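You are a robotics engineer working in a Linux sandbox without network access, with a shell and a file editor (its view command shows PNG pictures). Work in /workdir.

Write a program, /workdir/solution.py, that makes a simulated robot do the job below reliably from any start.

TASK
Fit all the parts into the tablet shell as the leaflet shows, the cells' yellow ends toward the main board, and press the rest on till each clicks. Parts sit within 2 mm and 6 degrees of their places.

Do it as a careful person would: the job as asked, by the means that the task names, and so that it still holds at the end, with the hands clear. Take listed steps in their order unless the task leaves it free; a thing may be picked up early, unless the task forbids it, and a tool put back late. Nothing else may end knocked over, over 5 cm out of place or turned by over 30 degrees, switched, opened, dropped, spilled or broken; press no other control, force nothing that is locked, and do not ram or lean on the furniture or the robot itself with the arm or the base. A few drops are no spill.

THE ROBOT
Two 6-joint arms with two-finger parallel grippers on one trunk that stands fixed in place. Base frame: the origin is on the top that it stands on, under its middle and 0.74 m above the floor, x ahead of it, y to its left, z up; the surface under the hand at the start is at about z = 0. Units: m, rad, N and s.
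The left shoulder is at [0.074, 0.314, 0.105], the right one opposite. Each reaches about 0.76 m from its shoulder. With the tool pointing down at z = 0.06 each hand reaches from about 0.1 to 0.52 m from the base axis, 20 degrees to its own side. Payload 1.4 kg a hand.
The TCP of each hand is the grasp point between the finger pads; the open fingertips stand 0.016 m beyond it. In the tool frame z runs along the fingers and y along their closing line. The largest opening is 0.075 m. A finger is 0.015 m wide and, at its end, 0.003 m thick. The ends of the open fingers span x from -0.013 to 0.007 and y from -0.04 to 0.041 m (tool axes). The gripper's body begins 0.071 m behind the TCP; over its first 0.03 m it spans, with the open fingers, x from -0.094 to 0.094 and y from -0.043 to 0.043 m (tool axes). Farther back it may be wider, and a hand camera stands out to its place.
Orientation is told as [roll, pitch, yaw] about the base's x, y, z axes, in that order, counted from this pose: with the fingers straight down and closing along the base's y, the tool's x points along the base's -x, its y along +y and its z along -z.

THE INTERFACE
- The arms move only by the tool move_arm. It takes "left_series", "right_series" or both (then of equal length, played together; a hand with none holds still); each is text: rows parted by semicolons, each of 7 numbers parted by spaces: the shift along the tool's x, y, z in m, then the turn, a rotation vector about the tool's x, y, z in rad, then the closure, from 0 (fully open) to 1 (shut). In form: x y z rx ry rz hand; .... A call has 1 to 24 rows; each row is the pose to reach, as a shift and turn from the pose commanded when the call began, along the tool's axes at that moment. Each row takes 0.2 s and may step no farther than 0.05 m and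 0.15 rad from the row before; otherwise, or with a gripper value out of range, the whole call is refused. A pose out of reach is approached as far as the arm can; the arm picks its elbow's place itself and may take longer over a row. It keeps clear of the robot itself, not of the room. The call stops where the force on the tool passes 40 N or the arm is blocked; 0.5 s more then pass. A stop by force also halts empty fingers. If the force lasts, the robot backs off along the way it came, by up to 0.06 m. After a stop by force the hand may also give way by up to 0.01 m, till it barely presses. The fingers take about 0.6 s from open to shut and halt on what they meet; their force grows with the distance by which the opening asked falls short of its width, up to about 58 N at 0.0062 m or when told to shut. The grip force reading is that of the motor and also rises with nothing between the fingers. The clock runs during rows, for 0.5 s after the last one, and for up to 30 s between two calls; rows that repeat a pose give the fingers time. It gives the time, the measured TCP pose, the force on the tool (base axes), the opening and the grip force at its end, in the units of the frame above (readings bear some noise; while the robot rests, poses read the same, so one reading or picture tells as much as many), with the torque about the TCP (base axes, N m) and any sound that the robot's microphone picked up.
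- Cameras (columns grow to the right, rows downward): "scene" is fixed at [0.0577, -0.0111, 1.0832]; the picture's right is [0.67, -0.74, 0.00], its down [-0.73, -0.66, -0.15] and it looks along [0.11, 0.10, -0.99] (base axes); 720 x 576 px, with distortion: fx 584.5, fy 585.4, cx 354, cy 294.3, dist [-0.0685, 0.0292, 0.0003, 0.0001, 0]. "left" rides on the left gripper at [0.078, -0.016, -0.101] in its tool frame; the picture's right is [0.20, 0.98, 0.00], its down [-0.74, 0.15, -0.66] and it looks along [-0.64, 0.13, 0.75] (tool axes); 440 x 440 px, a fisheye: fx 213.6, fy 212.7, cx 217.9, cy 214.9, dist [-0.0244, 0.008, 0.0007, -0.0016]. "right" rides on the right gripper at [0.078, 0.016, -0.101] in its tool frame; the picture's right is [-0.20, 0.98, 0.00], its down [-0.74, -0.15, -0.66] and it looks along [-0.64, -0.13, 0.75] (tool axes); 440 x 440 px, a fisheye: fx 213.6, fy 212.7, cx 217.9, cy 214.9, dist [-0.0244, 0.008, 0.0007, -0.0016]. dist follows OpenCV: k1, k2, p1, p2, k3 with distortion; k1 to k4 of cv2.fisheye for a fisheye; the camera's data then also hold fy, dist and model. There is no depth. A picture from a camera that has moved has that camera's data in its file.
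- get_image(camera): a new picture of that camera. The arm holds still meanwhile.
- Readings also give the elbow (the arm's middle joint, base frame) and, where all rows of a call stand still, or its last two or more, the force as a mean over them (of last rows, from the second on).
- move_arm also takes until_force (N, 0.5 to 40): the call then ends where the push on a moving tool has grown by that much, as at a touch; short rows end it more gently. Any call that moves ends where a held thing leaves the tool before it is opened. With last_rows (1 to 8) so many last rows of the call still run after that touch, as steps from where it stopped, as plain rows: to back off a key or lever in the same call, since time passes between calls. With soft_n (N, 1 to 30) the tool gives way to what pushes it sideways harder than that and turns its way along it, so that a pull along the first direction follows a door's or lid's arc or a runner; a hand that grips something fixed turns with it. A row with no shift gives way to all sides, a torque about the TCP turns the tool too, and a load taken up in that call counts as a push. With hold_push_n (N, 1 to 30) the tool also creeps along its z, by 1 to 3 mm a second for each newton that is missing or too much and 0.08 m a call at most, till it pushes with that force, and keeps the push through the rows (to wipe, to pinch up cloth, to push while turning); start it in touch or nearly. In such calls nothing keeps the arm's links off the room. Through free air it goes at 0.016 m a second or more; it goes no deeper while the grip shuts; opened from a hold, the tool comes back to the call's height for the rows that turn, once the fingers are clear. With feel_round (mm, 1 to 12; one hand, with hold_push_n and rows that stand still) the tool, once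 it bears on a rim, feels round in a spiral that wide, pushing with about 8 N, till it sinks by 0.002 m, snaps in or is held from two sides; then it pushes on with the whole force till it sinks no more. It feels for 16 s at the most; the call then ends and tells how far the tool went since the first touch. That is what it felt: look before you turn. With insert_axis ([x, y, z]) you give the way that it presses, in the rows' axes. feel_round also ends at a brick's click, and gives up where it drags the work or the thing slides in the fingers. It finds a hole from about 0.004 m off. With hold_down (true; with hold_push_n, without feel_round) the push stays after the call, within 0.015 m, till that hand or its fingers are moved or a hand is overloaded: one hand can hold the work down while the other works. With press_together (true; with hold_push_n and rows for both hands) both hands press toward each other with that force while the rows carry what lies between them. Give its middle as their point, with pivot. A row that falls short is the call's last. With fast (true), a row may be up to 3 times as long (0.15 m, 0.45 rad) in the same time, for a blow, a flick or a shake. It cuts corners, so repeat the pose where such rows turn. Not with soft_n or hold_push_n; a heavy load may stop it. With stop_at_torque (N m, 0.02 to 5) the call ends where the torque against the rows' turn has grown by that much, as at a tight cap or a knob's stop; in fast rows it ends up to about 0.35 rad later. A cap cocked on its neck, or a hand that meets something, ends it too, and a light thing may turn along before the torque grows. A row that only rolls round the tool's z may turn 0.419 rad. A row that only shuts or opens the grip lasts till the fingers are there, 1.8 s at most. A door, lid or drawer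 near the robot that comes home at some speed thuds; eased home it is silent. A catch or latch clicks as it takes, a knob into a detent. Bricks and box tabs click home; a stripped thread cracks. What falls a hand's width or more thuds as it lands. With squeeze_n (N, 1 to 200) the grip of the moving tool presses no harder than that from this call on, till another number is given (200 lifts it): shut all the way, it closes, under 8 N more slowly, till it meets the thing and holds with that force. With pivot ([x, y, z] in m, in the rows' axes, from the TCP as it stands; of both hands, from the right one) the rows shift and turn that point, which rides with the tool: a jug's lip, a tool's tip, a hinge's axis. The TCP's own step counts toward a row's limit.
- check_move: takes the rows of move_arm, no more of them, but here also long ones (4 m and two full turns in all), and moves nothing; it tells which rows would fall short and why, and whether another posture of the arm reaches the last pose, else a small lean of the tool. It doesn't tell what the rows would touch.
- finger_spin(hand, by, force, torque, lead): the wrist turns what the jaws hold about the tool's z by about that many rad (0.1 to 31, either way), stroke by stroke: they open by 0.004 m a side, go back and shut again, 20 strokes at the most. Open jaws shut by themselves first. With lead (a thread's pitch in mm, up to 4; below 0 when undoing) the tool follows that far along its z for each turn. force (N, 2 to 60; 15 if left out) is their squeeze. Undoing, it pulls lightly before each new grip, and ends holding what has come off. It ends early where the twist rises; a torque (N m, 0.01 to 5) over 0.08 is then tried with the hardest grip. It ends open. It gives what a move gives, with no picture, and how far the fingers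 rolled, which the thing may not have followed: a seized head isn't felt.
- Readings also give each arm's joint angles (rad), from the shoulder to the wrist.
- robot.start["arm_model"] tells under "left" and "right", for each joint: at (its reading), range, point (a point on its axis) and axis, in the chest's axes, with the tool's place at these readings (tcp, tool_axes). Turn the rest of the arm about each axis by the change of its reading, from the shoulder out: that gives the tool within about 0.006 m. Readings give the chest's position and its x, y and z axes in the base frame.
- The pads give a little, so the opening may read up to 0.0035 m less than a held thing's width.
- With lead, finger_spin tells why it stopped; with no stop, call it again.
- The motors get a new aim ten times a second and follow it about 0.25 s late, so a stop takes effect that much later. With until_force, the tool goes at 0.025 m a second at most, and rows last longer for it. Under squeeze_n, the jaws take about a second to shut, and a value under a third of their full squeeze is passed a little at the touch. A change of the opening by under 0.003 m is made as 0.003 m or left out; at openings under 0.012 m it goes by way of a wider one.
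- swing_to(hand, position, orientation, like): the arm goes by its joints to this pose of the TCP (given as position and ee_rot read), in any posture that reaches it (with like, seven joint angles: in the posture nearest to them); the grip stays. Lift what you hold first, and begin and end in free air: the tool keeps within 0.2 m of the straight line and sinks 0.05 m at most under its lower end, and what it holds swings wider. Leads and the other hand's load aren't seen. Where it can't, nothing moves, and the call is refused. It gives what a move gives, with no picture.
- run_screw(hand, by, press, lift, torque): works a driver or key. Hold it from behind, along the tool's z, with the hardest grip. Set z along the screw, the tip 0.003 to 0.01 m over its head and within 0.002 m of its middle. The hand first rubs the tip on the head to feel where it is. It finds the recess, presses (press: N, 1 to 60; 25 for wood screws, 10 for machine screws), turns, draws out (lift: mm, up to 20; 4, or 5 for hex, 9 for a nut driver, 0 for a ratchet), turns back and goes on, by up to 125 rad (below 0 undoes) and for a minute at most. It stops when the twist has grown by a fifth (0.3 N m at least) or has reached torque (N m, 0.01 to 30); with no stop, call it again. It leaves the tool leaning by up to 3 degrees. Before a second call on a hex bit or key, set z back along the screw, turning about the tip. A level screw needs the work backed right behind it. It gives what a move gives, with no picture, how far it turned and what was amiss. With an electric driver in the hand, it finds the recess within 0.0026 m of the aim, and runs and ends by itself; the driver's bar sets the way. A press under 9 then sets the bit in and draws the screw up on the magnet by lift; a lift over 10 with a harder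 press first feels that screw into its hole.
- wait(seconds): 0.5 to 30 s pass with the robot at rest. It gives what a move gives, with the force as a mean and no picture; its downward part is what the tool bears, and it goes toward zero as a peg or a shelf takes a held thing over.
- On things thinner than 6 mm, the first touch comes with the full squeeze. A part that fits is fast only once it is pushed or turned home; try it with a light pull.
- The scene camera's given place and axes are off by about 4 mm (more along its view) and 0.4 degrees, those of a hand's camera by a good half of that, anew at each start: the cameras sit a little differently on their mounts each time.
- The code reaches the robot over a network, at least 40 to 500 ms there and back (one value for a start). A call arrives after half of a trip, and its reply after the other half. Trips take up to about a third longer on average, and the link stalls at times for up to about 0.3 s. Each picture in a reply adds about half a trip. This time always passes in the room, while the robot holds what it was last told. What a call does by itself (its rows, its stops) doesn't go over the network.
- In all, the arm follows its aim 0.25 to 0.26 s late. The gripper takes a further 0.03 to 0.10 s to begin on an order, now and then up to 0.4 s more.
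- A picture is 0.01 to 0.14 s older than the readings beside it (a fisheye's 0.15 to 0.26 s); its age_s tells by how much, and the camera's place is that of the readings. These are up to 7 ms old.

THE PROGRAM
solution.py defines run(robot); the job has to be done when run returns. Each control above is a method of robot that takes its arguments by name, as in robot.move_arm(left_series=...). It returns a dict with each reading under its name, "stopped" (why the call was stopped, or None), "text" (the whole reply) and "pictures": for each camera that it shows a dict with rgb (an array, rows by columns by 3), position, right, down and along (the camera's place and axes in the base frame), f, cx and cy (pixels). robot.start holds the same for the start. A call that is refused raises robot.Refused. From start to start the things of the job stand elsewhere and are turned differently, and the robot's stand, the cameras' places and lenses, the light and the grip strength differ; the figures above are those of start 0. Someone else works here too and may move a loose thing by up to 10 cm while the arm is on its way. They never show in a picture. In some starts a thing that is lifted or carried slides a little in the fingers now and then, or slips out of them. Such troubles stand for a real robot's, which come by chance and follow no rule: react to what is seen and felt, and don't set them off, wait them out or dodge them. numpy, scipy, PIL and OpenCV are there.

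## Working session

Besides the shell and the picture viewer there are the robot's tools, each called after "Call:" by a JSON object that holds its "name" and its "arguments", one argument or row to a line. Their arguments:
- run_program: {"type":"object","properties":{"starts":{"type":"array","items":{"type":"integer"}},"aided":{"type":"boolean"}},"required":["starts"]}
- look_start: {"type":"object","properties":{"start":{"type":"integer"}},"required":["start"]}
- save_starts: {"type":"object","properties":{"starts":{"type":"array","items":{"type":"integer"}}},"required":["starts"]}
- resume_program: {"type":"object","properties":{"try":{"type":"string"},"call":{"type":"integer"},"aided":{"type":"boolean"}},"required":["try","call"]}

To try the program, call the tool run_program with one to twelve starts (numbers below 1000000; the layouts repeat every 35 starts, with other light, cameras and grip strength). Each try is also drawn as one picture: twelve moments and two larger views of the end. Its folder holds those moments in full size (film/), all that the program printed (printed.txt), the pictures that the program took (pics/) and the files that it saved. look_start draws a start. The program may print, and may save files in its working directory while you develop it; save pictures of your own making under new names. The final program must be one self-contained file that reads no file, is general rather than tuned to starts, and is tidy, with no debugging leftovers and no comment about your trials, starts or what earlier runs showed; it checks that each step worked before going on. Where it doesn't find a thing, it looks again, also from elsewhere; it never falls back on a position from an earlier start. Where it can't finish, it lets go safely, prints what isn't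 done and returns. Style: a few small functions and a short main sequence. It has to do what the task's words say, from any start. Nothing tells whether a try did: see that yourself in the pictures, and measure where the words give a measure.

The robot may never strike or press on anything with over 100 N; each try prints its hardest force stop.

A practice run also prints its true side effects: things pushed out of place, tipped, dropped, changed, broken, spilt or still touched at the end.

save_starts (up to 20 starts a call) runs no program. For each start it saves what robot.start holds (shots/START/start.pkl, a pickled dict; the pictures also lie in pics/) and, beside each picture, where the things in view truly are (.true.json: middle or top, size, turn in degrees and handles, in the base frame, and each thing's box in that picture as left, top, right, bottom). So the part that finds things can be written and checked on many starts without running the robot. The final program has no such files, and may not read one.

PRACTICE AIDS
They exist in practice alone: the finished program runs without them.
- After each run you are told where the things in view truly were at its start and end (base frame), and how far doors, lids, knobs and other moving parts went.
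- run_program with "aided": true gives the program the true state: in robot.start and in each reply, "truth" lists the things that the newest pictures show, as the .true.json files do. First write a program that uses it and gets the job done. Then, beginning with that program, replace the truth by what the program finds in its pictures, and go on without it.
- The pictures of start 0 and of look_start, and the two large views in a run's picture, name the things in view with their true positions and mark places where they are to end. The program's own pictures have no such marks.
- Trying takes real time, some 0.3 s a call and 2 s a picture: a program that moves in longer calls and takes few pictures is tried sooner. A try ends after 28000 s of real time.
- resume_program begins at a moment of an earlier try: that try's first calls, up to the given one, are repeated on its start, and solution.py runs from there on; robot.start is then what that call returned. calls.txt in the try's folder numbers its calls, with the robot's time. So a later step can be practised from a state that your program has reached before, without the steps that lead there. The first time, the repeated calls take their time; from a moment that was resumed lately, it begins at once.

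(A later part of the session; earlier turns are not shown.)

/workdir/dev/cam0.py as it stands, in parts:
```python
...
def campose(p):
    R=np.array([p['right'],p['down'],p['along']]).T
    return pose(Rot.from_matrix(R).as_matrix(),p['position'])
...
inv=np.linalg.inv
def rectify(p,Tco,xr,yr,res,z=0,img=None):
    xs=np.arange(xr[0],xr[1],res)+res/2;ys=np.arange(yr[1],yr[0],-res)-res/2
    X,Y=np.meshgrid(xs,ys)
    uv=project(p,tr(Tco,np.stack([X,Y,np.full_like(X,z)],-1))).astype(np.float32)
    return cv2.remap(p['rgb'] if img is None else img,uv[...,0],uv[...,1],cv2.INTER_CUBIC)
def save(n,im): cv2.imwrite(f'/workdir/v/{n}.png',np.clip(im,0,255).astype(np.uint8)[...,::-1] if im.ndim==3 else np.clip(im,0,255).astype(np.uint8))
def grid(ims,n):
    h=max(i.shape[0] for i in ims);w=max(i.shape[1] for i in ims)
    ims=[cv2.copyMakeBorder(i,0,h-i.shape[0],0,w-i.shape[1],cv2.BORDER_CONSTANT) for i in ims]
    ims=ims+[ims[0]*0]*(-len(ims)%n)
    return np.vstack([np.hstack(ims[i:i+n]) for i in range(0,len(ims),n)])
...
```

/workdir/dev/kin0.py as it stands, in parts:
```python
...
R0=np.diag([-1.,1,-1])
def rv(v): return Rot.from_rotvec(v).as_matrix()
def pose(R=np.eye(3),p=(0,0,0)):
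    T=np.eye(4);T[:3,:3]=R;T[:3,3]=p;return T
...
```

View /workdir/v/a.png

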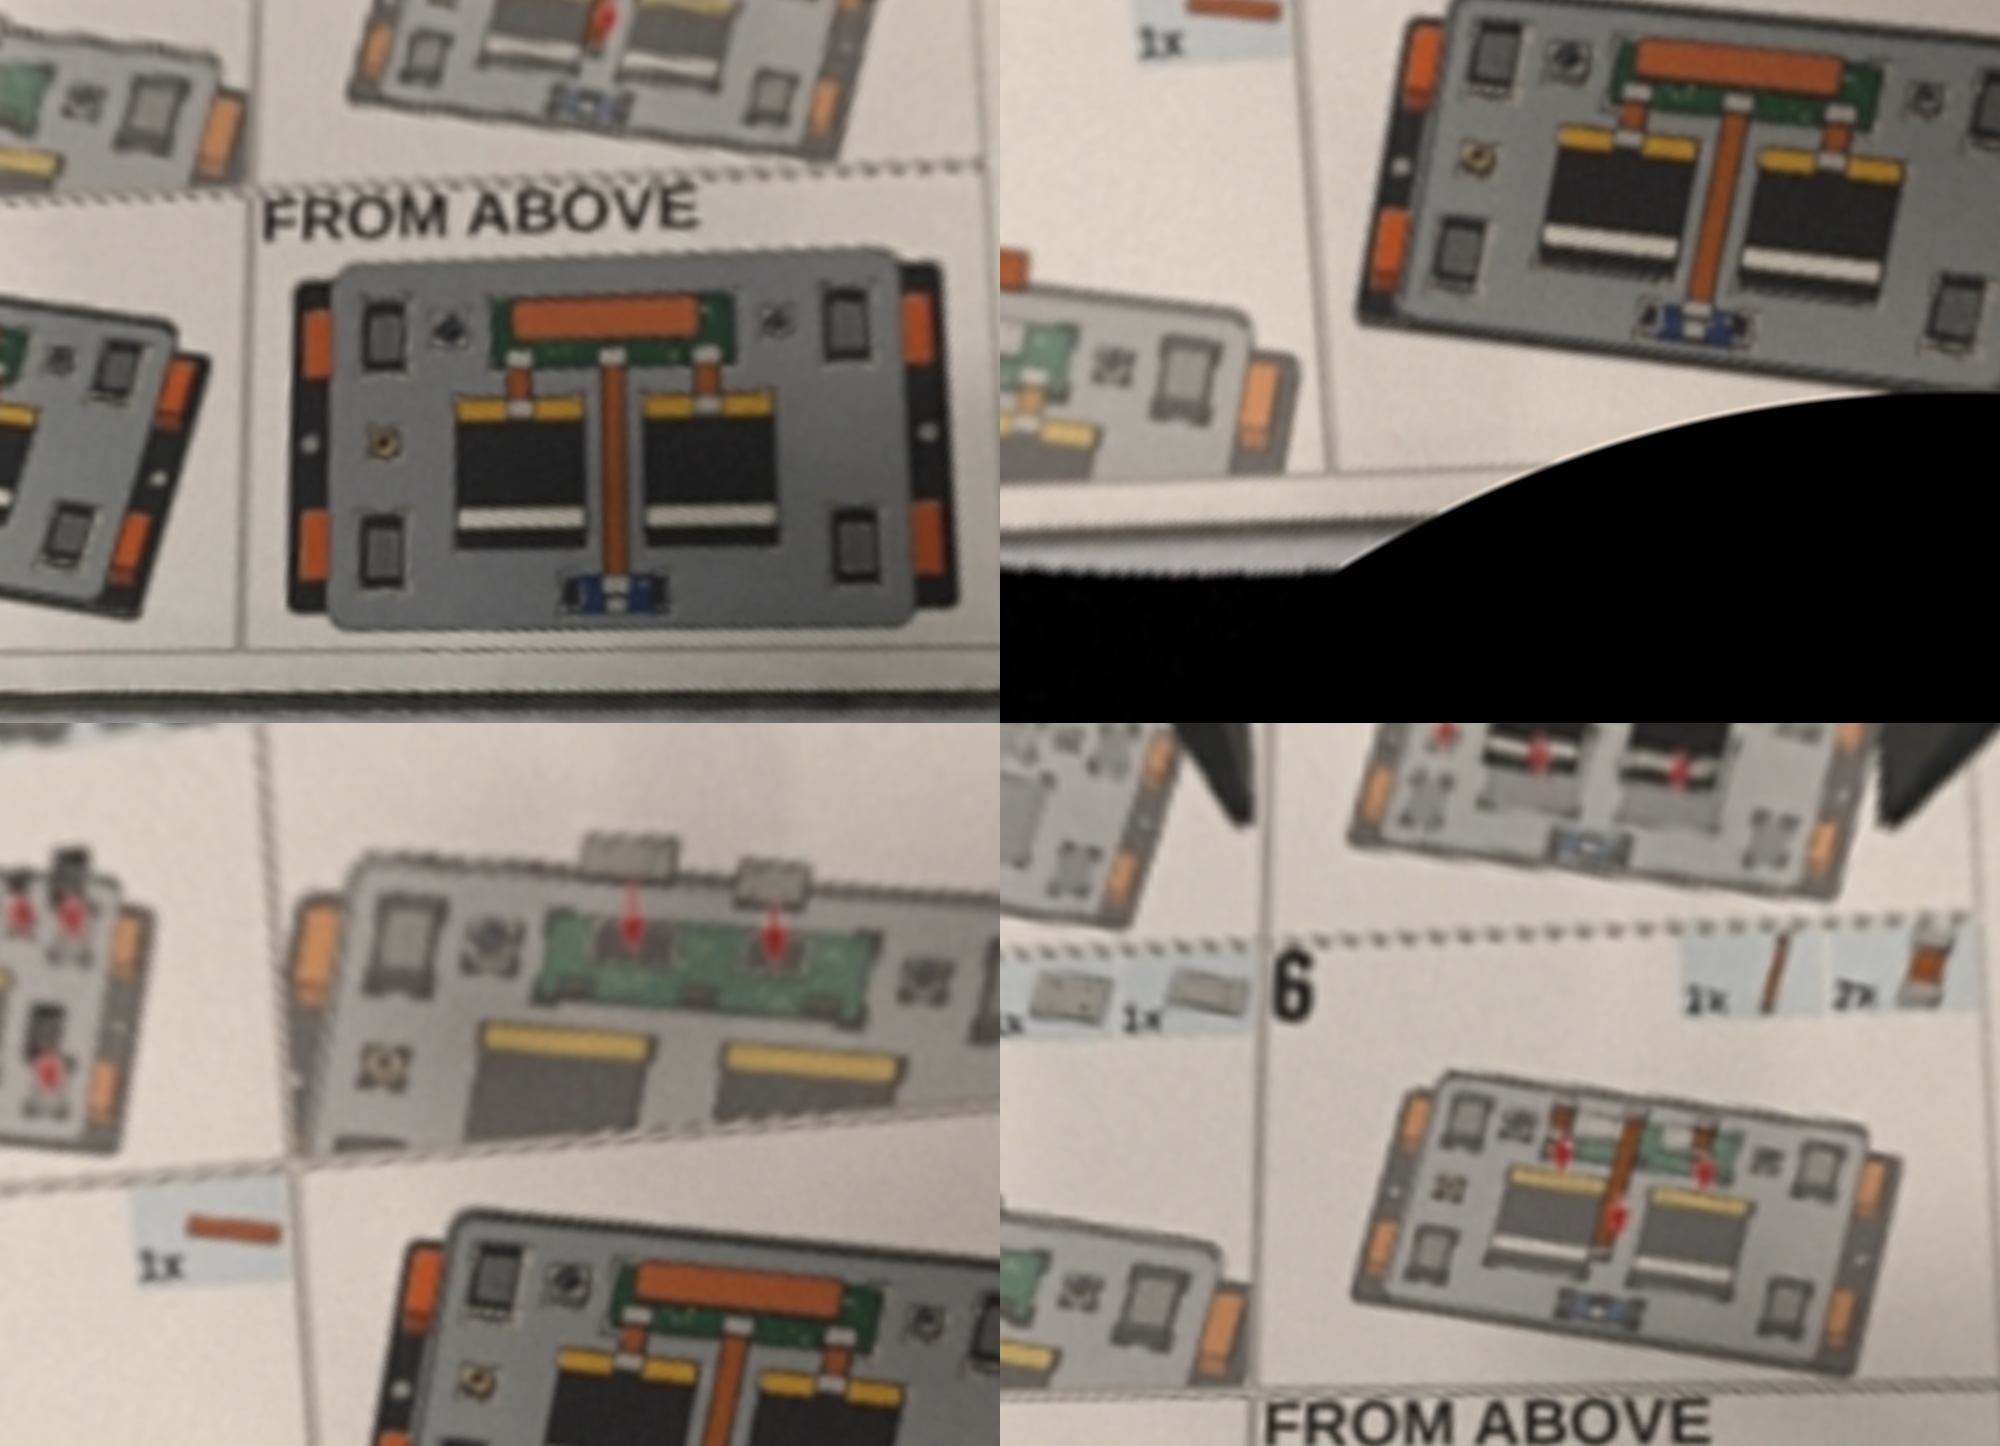

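View /workdir/v/b.png

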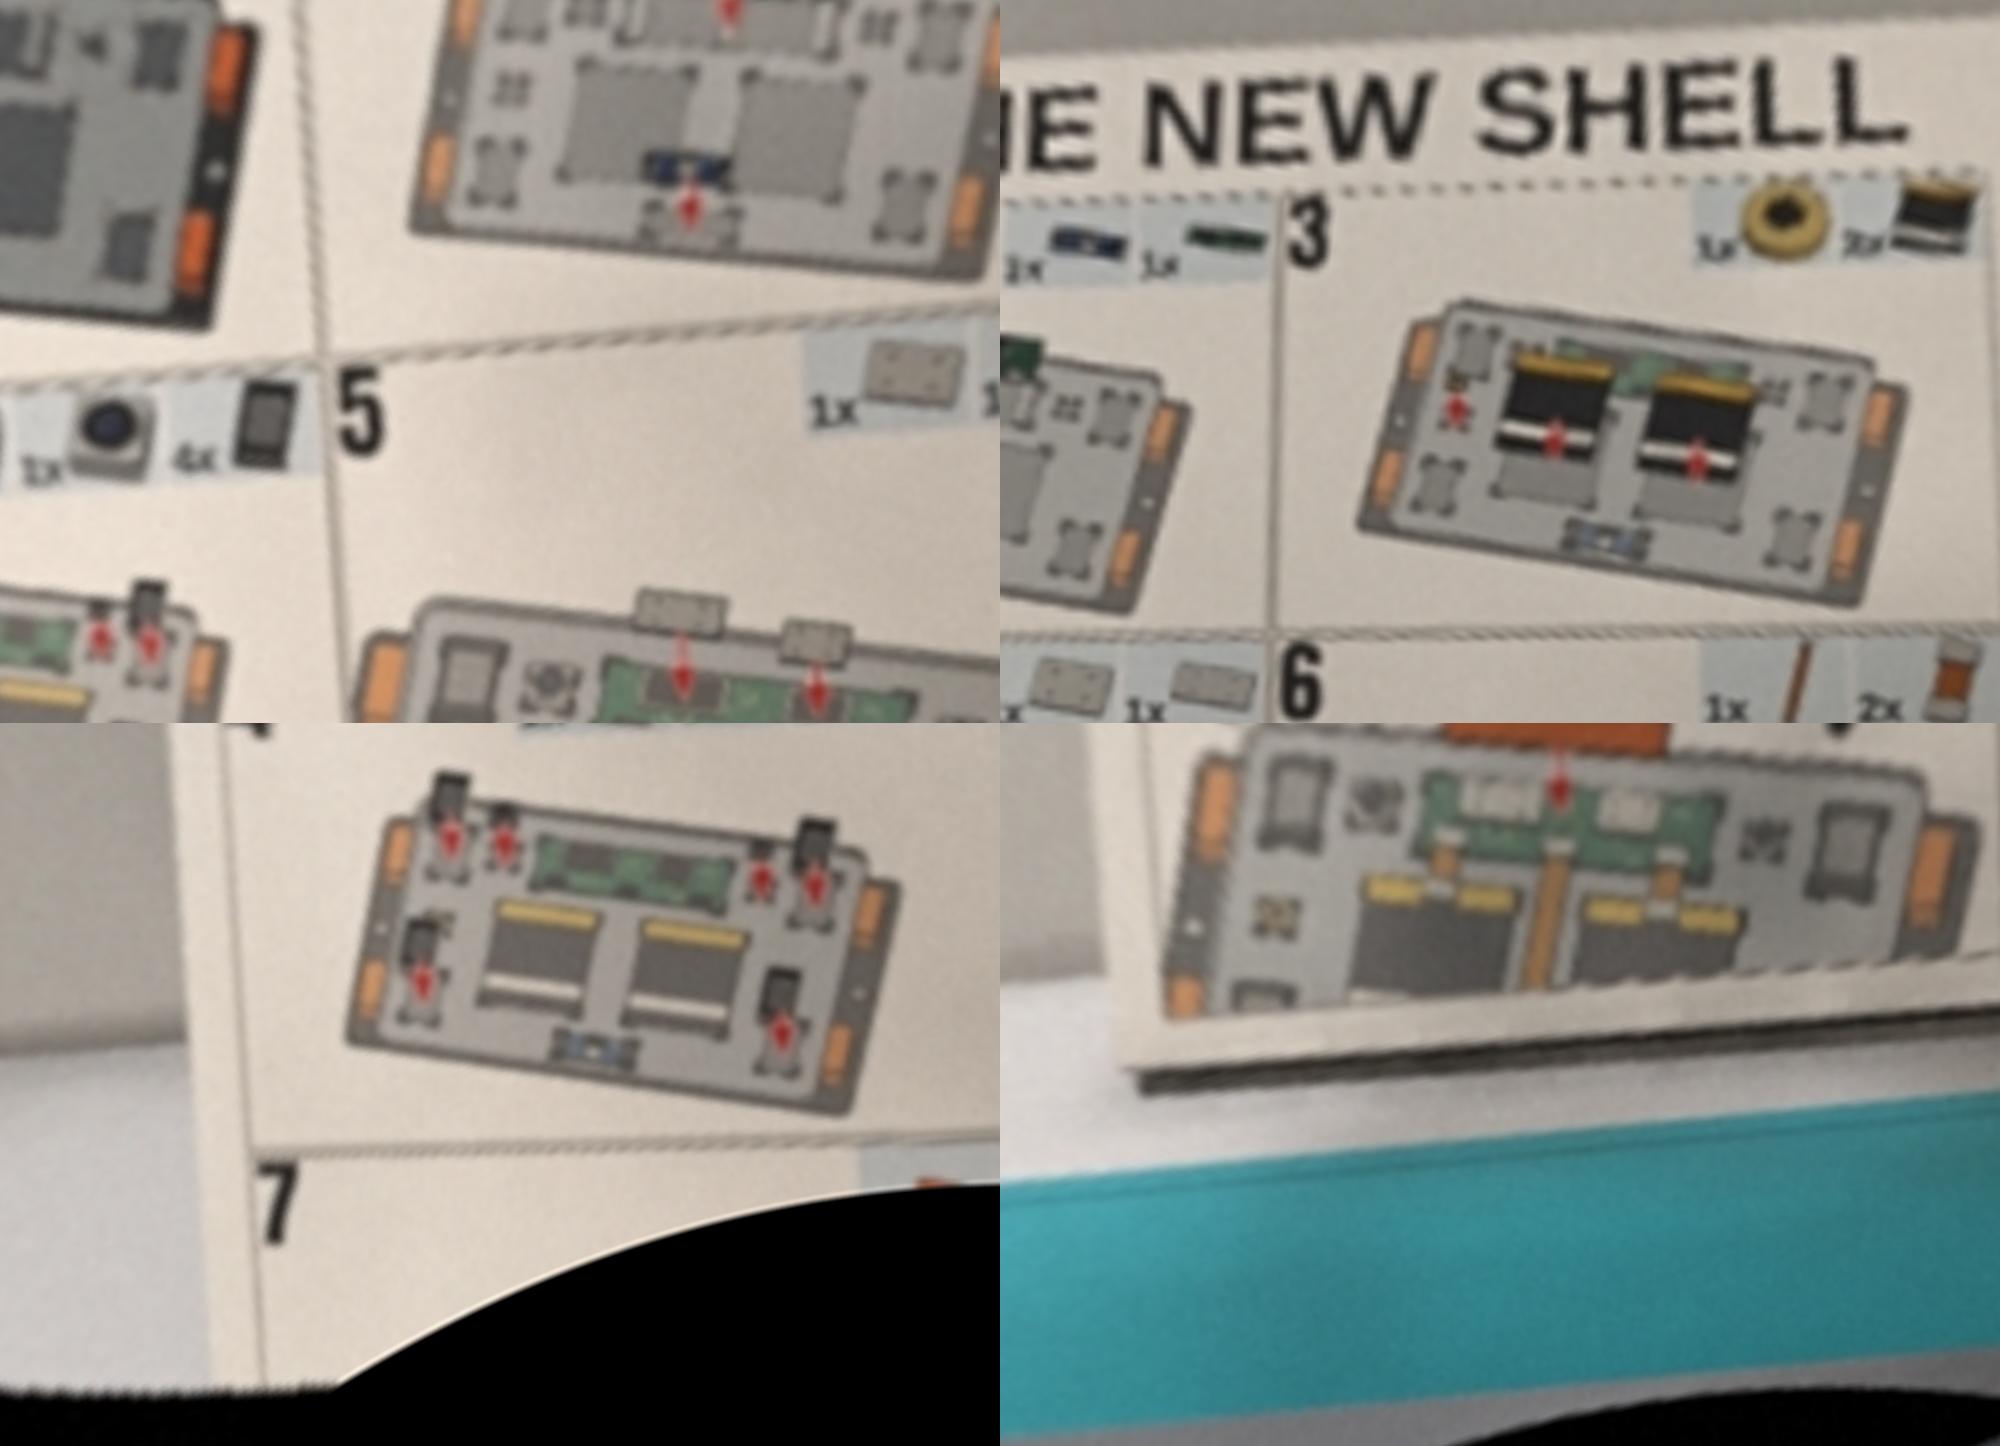

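```bash
cd /workdir/dev; python3 - <<'E'
from cam0 import *
st,log=pickle.load(open('../runs/005_start1/log.pkl','rb'))
P=[list(r['pictures'].values())[0] for r in log]
save('a',grid([P[i]['rgb'] for i in list(range(25,33))+list(range(42,54))],5))
save('b',grid([P[i]['rgb'] for i in list(range(16,25))+list(range(54,62))],5))
E
```

```text
(no output)
```

View /workdir/v/a.png

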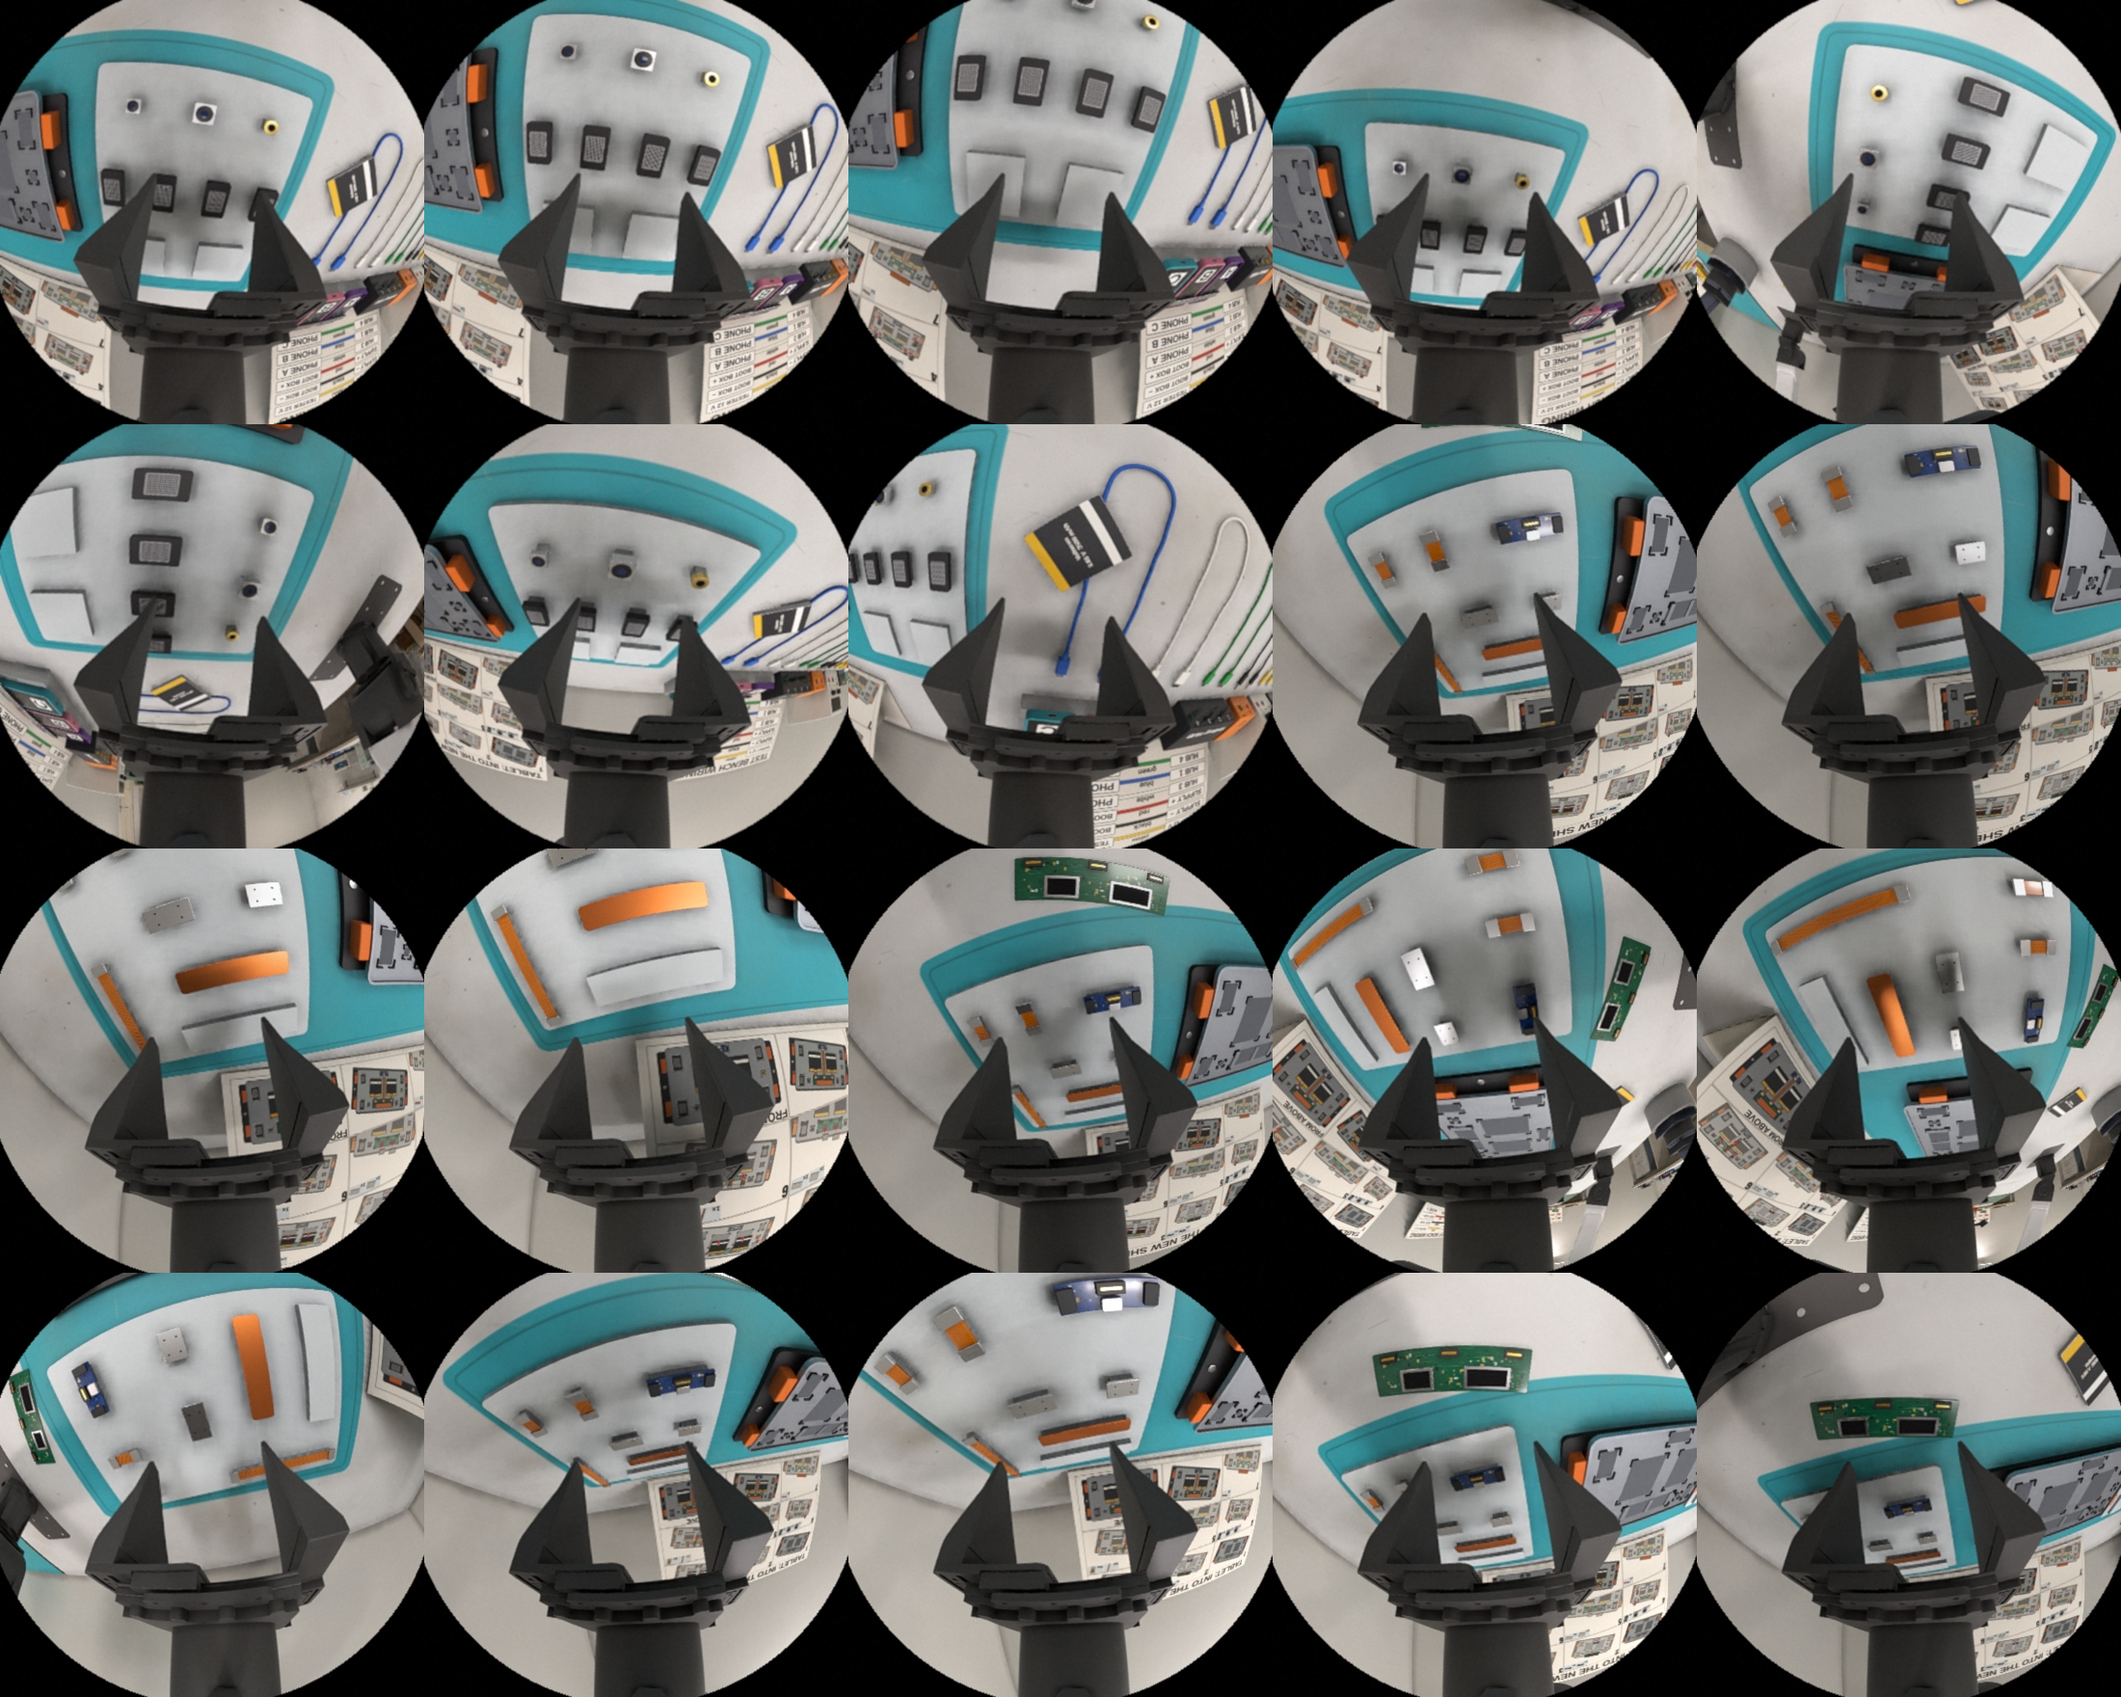

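View /workdir/v/b.png

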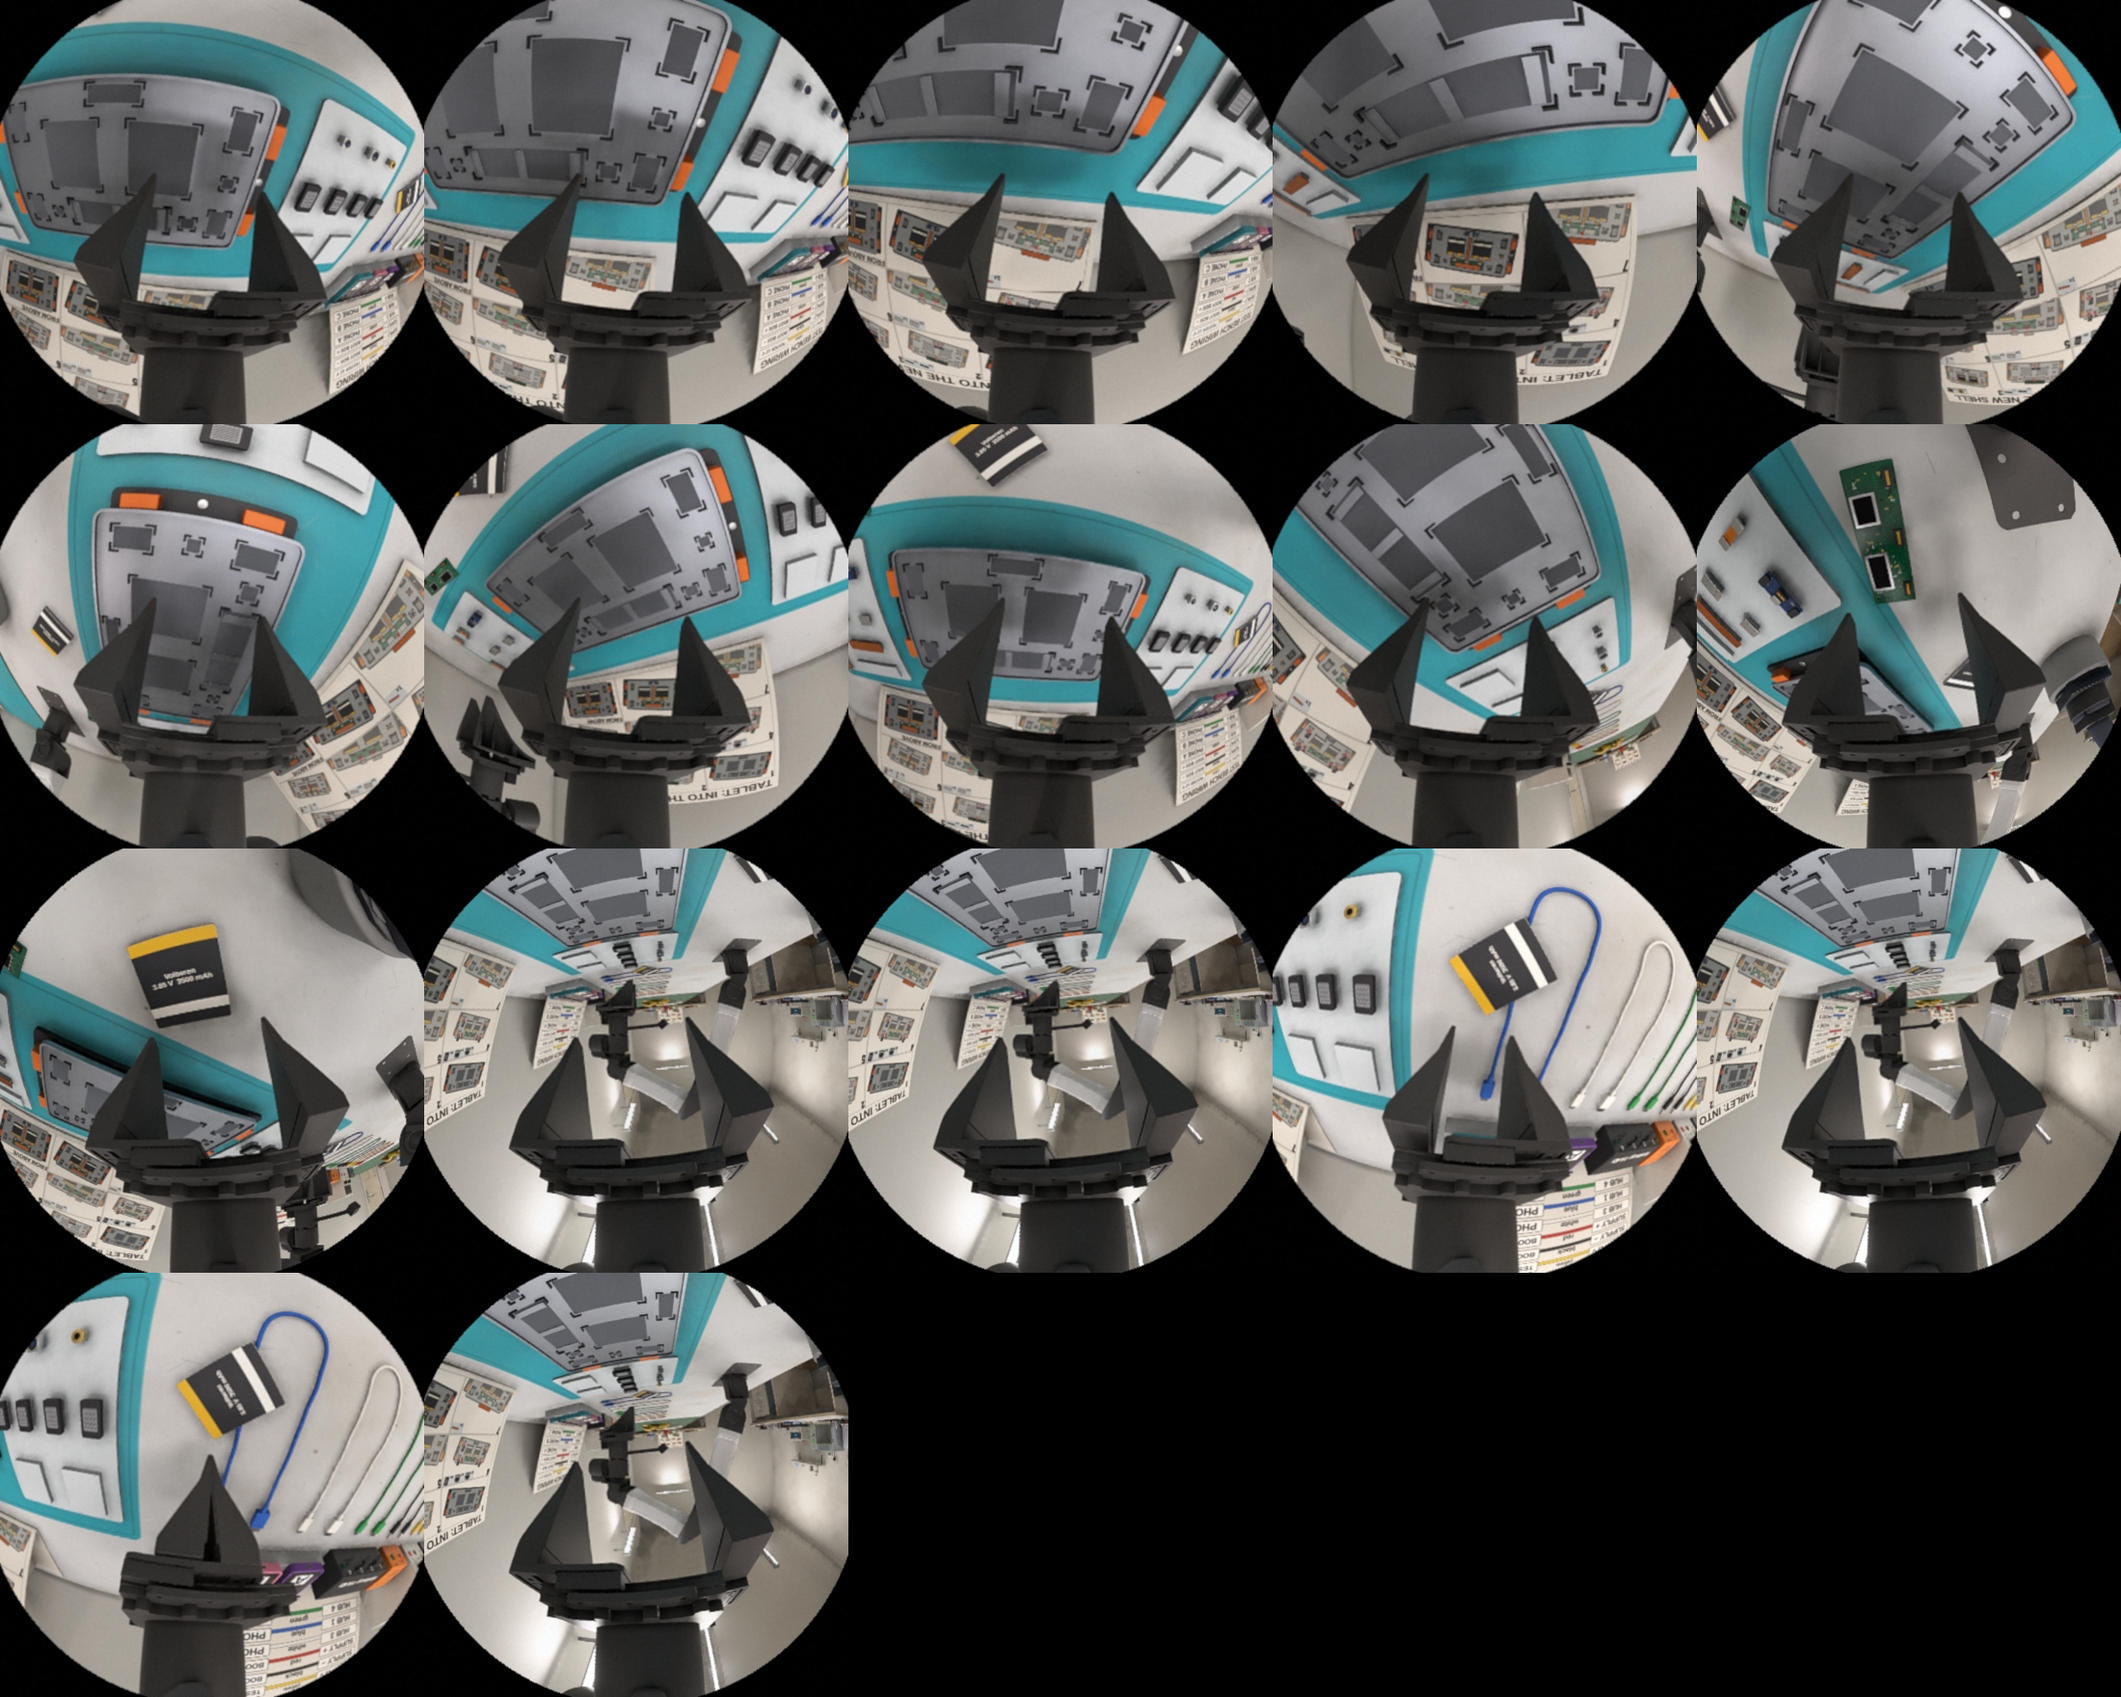

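```bash
cd /workdir/dev; python3 - <<'E'
from cam0 import *
import json
st,log=pickle.load(open('../runs/005_start1/log.pkl','rb'))
P=[list(r['pictures'].values())[0] for r in log]
def Rz(a): return rv([0,0,np.radians(a)])
T=pose(Rz(-90),[0.31,-0.02,0.012])
ims=[rectify(p,inv(campose(p))@T,(-.16,.16),(-.11,.11),0.0004) for p in (st['pictures']['scene'],P[16],P[33],P[21])]
save('a',grid(ims,2))
# camera in tool
for h in ('left','right'):
  A=[]
  for r,p in zip(log,P):
    if list(r['pictures'])==[h] and r['tag']!='fing':
        l=r['last'];Tt=pose(Rot.from_euler('xyz',l[h+'_ee_rot']).as_matrix()@R0,l[h+'_position'])
        A.append(inv(Tt)@campose(p))
  A=np.array(A);print(h);print(A.mean(0));print(A.std(0).max())
# relative layouts
for s in (0,1,3,9,12,24):
    th=json.load(open(f'../shots/{s}/pics/000_scene.true.json'))['things']
    for ref in ('large camera','long shield can'):
        r=[t for t in th if t['name']==ref][0]
        print(s,[(t['name'][:9],tuple(np.round(1000*Rz(r['yaw']).T@(np.array(t['centre'])-r['centre']))[:2].astype(int).tolist())) for t in th if abs((t['yaw']-r['yaw']+90)%180-90)<1.5])
E
```

```text
left
[[ 0.2032 -0.7389 -0.6425  0.0788]
 [ 0.9791  0.1527  0.1341 -0.0158]
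 [-0.001  -0.6563  0.7545 -0.1006]
 [ 0.      0.      0.      1.    ]]
0.0007695433842146694
right
[[-0.2026 -0.7386 -0.643   0.0782]
 [ 0.9793 -0.1533 -0.1326  0.0167]
 [-0.0006 -0.6565  0.7543 -0.1008]
 [ 0.      0.      0.      1.    ]]
0.00070749014547747
0 [('speaker b', (-67, 69)), ('speaker b', (-22, 70)), ('speaker b', (22, 70)), ('speaker b', (66, 70)), ('large cam', (0, 0)), ('small cam', (50, 0)), ('vibration', (-50, 0))]
0 [('short rib', (13, -68)), ('short rib', (57, -69)), ('charging ', (-53, -69)), ('long ribb', (60, 67)), ('long shie', (0, 0)), ('short shi', (-60, 0))]
1 [('speaker b', (-66, 70)), ('speaker b', (-22, 70)), ('speaker b', (22, 70)), ('speaker b', (66, 70)), ('large cam', (0, 0)), ('small cam', (50, 0)), ('vibration', (-50, 0))]
1 [('short rib', (14, -68)), ('short rib', (58, -67)), ('charging ', (-52, -68)), ('long ribb', (60, 68)), ('long shie', (0, 0)), ('short shi', (-60, 0))]
3 [('short rib', (543, 53)), ('short rib', (588, 53)), ('speaker b', (-66, 69)), ('speaker b', (-22, 69)), ('speaker b', (22, 70)), ('speaker b', (66, 70)), ('large cam', (0, 0)), ('small cam', (50, 0)), ('vibration', (-50, 0)), ('charging ', (478, 51)), ('long ribb', (589, 188)), ('long shie', (530, 120)), ('short shi', (469, 118))]
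3 [('short rib', (13, -67)), ('short rib', (57, -67)), ('speaker b', (-597, -40)), ('speaker b', (-553, -41)), ('speaker b', (-508, -41)), ('speaker b', (-464, -41)), ('large cam', (-532, -110)), ('small cam', (-481, -111)), ('vibration', (-582, -110)), ('charging ', (-52, -68)), ('long ribb', (60, 67)), ('long shie', (0, 0)), ('short shi', (-60, 0))]
9 [('speaker b', (-66, 70)), ('speaker b', (-22, 71)), ('speaker b', (22, 70)), ('speaker b', (66, 70)), ('large cam', (0, 0)), ('small cam', (50, 0)), ('vibration', (-50, 0))]
9 [('short rib', (13, -69)), ('short rib', (57, -69)), ('charging ', (-53, -68)), ('long ribb', (62, 67)), ('long shie', (0, 0)), ('short shi', (-60, -1))]
12 [('speaker b', (-65, 70)), ('speaker b', (-22, 69)), ('speaker b', (22, 70)), ('speaker b', (66, 70)), ('large cam', (0, 0)), ('small cam', (50, 0)), ('vibration', (-49, 0))]
12 [('short rib', (14, -68)), ('short rib', (57, -68)), ('charging ', (-53, -68)), ('long ribb', (61, 66)), ('long shie', (0, 0)), ('short shi', (-60, 0))]
24 [('speaker b', (-66, 70)), ('speaker b', (-22, 70)), ('speaker b', (22, 70)), ('speaker b', (66, 70)), ('large cam', (0, 0)), ('small cam', (50, -1)), ('vibration', (-50, 0))]
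24 [('short rib', (13, -68)), ('short rib', (56, -67)), ('charging ', (-53, -68)), ('long ribb', (60, 67)), ('long shie', (0, 0)), ('short shi', (-60, 0)), ('copper he', (-30, 50))]
```

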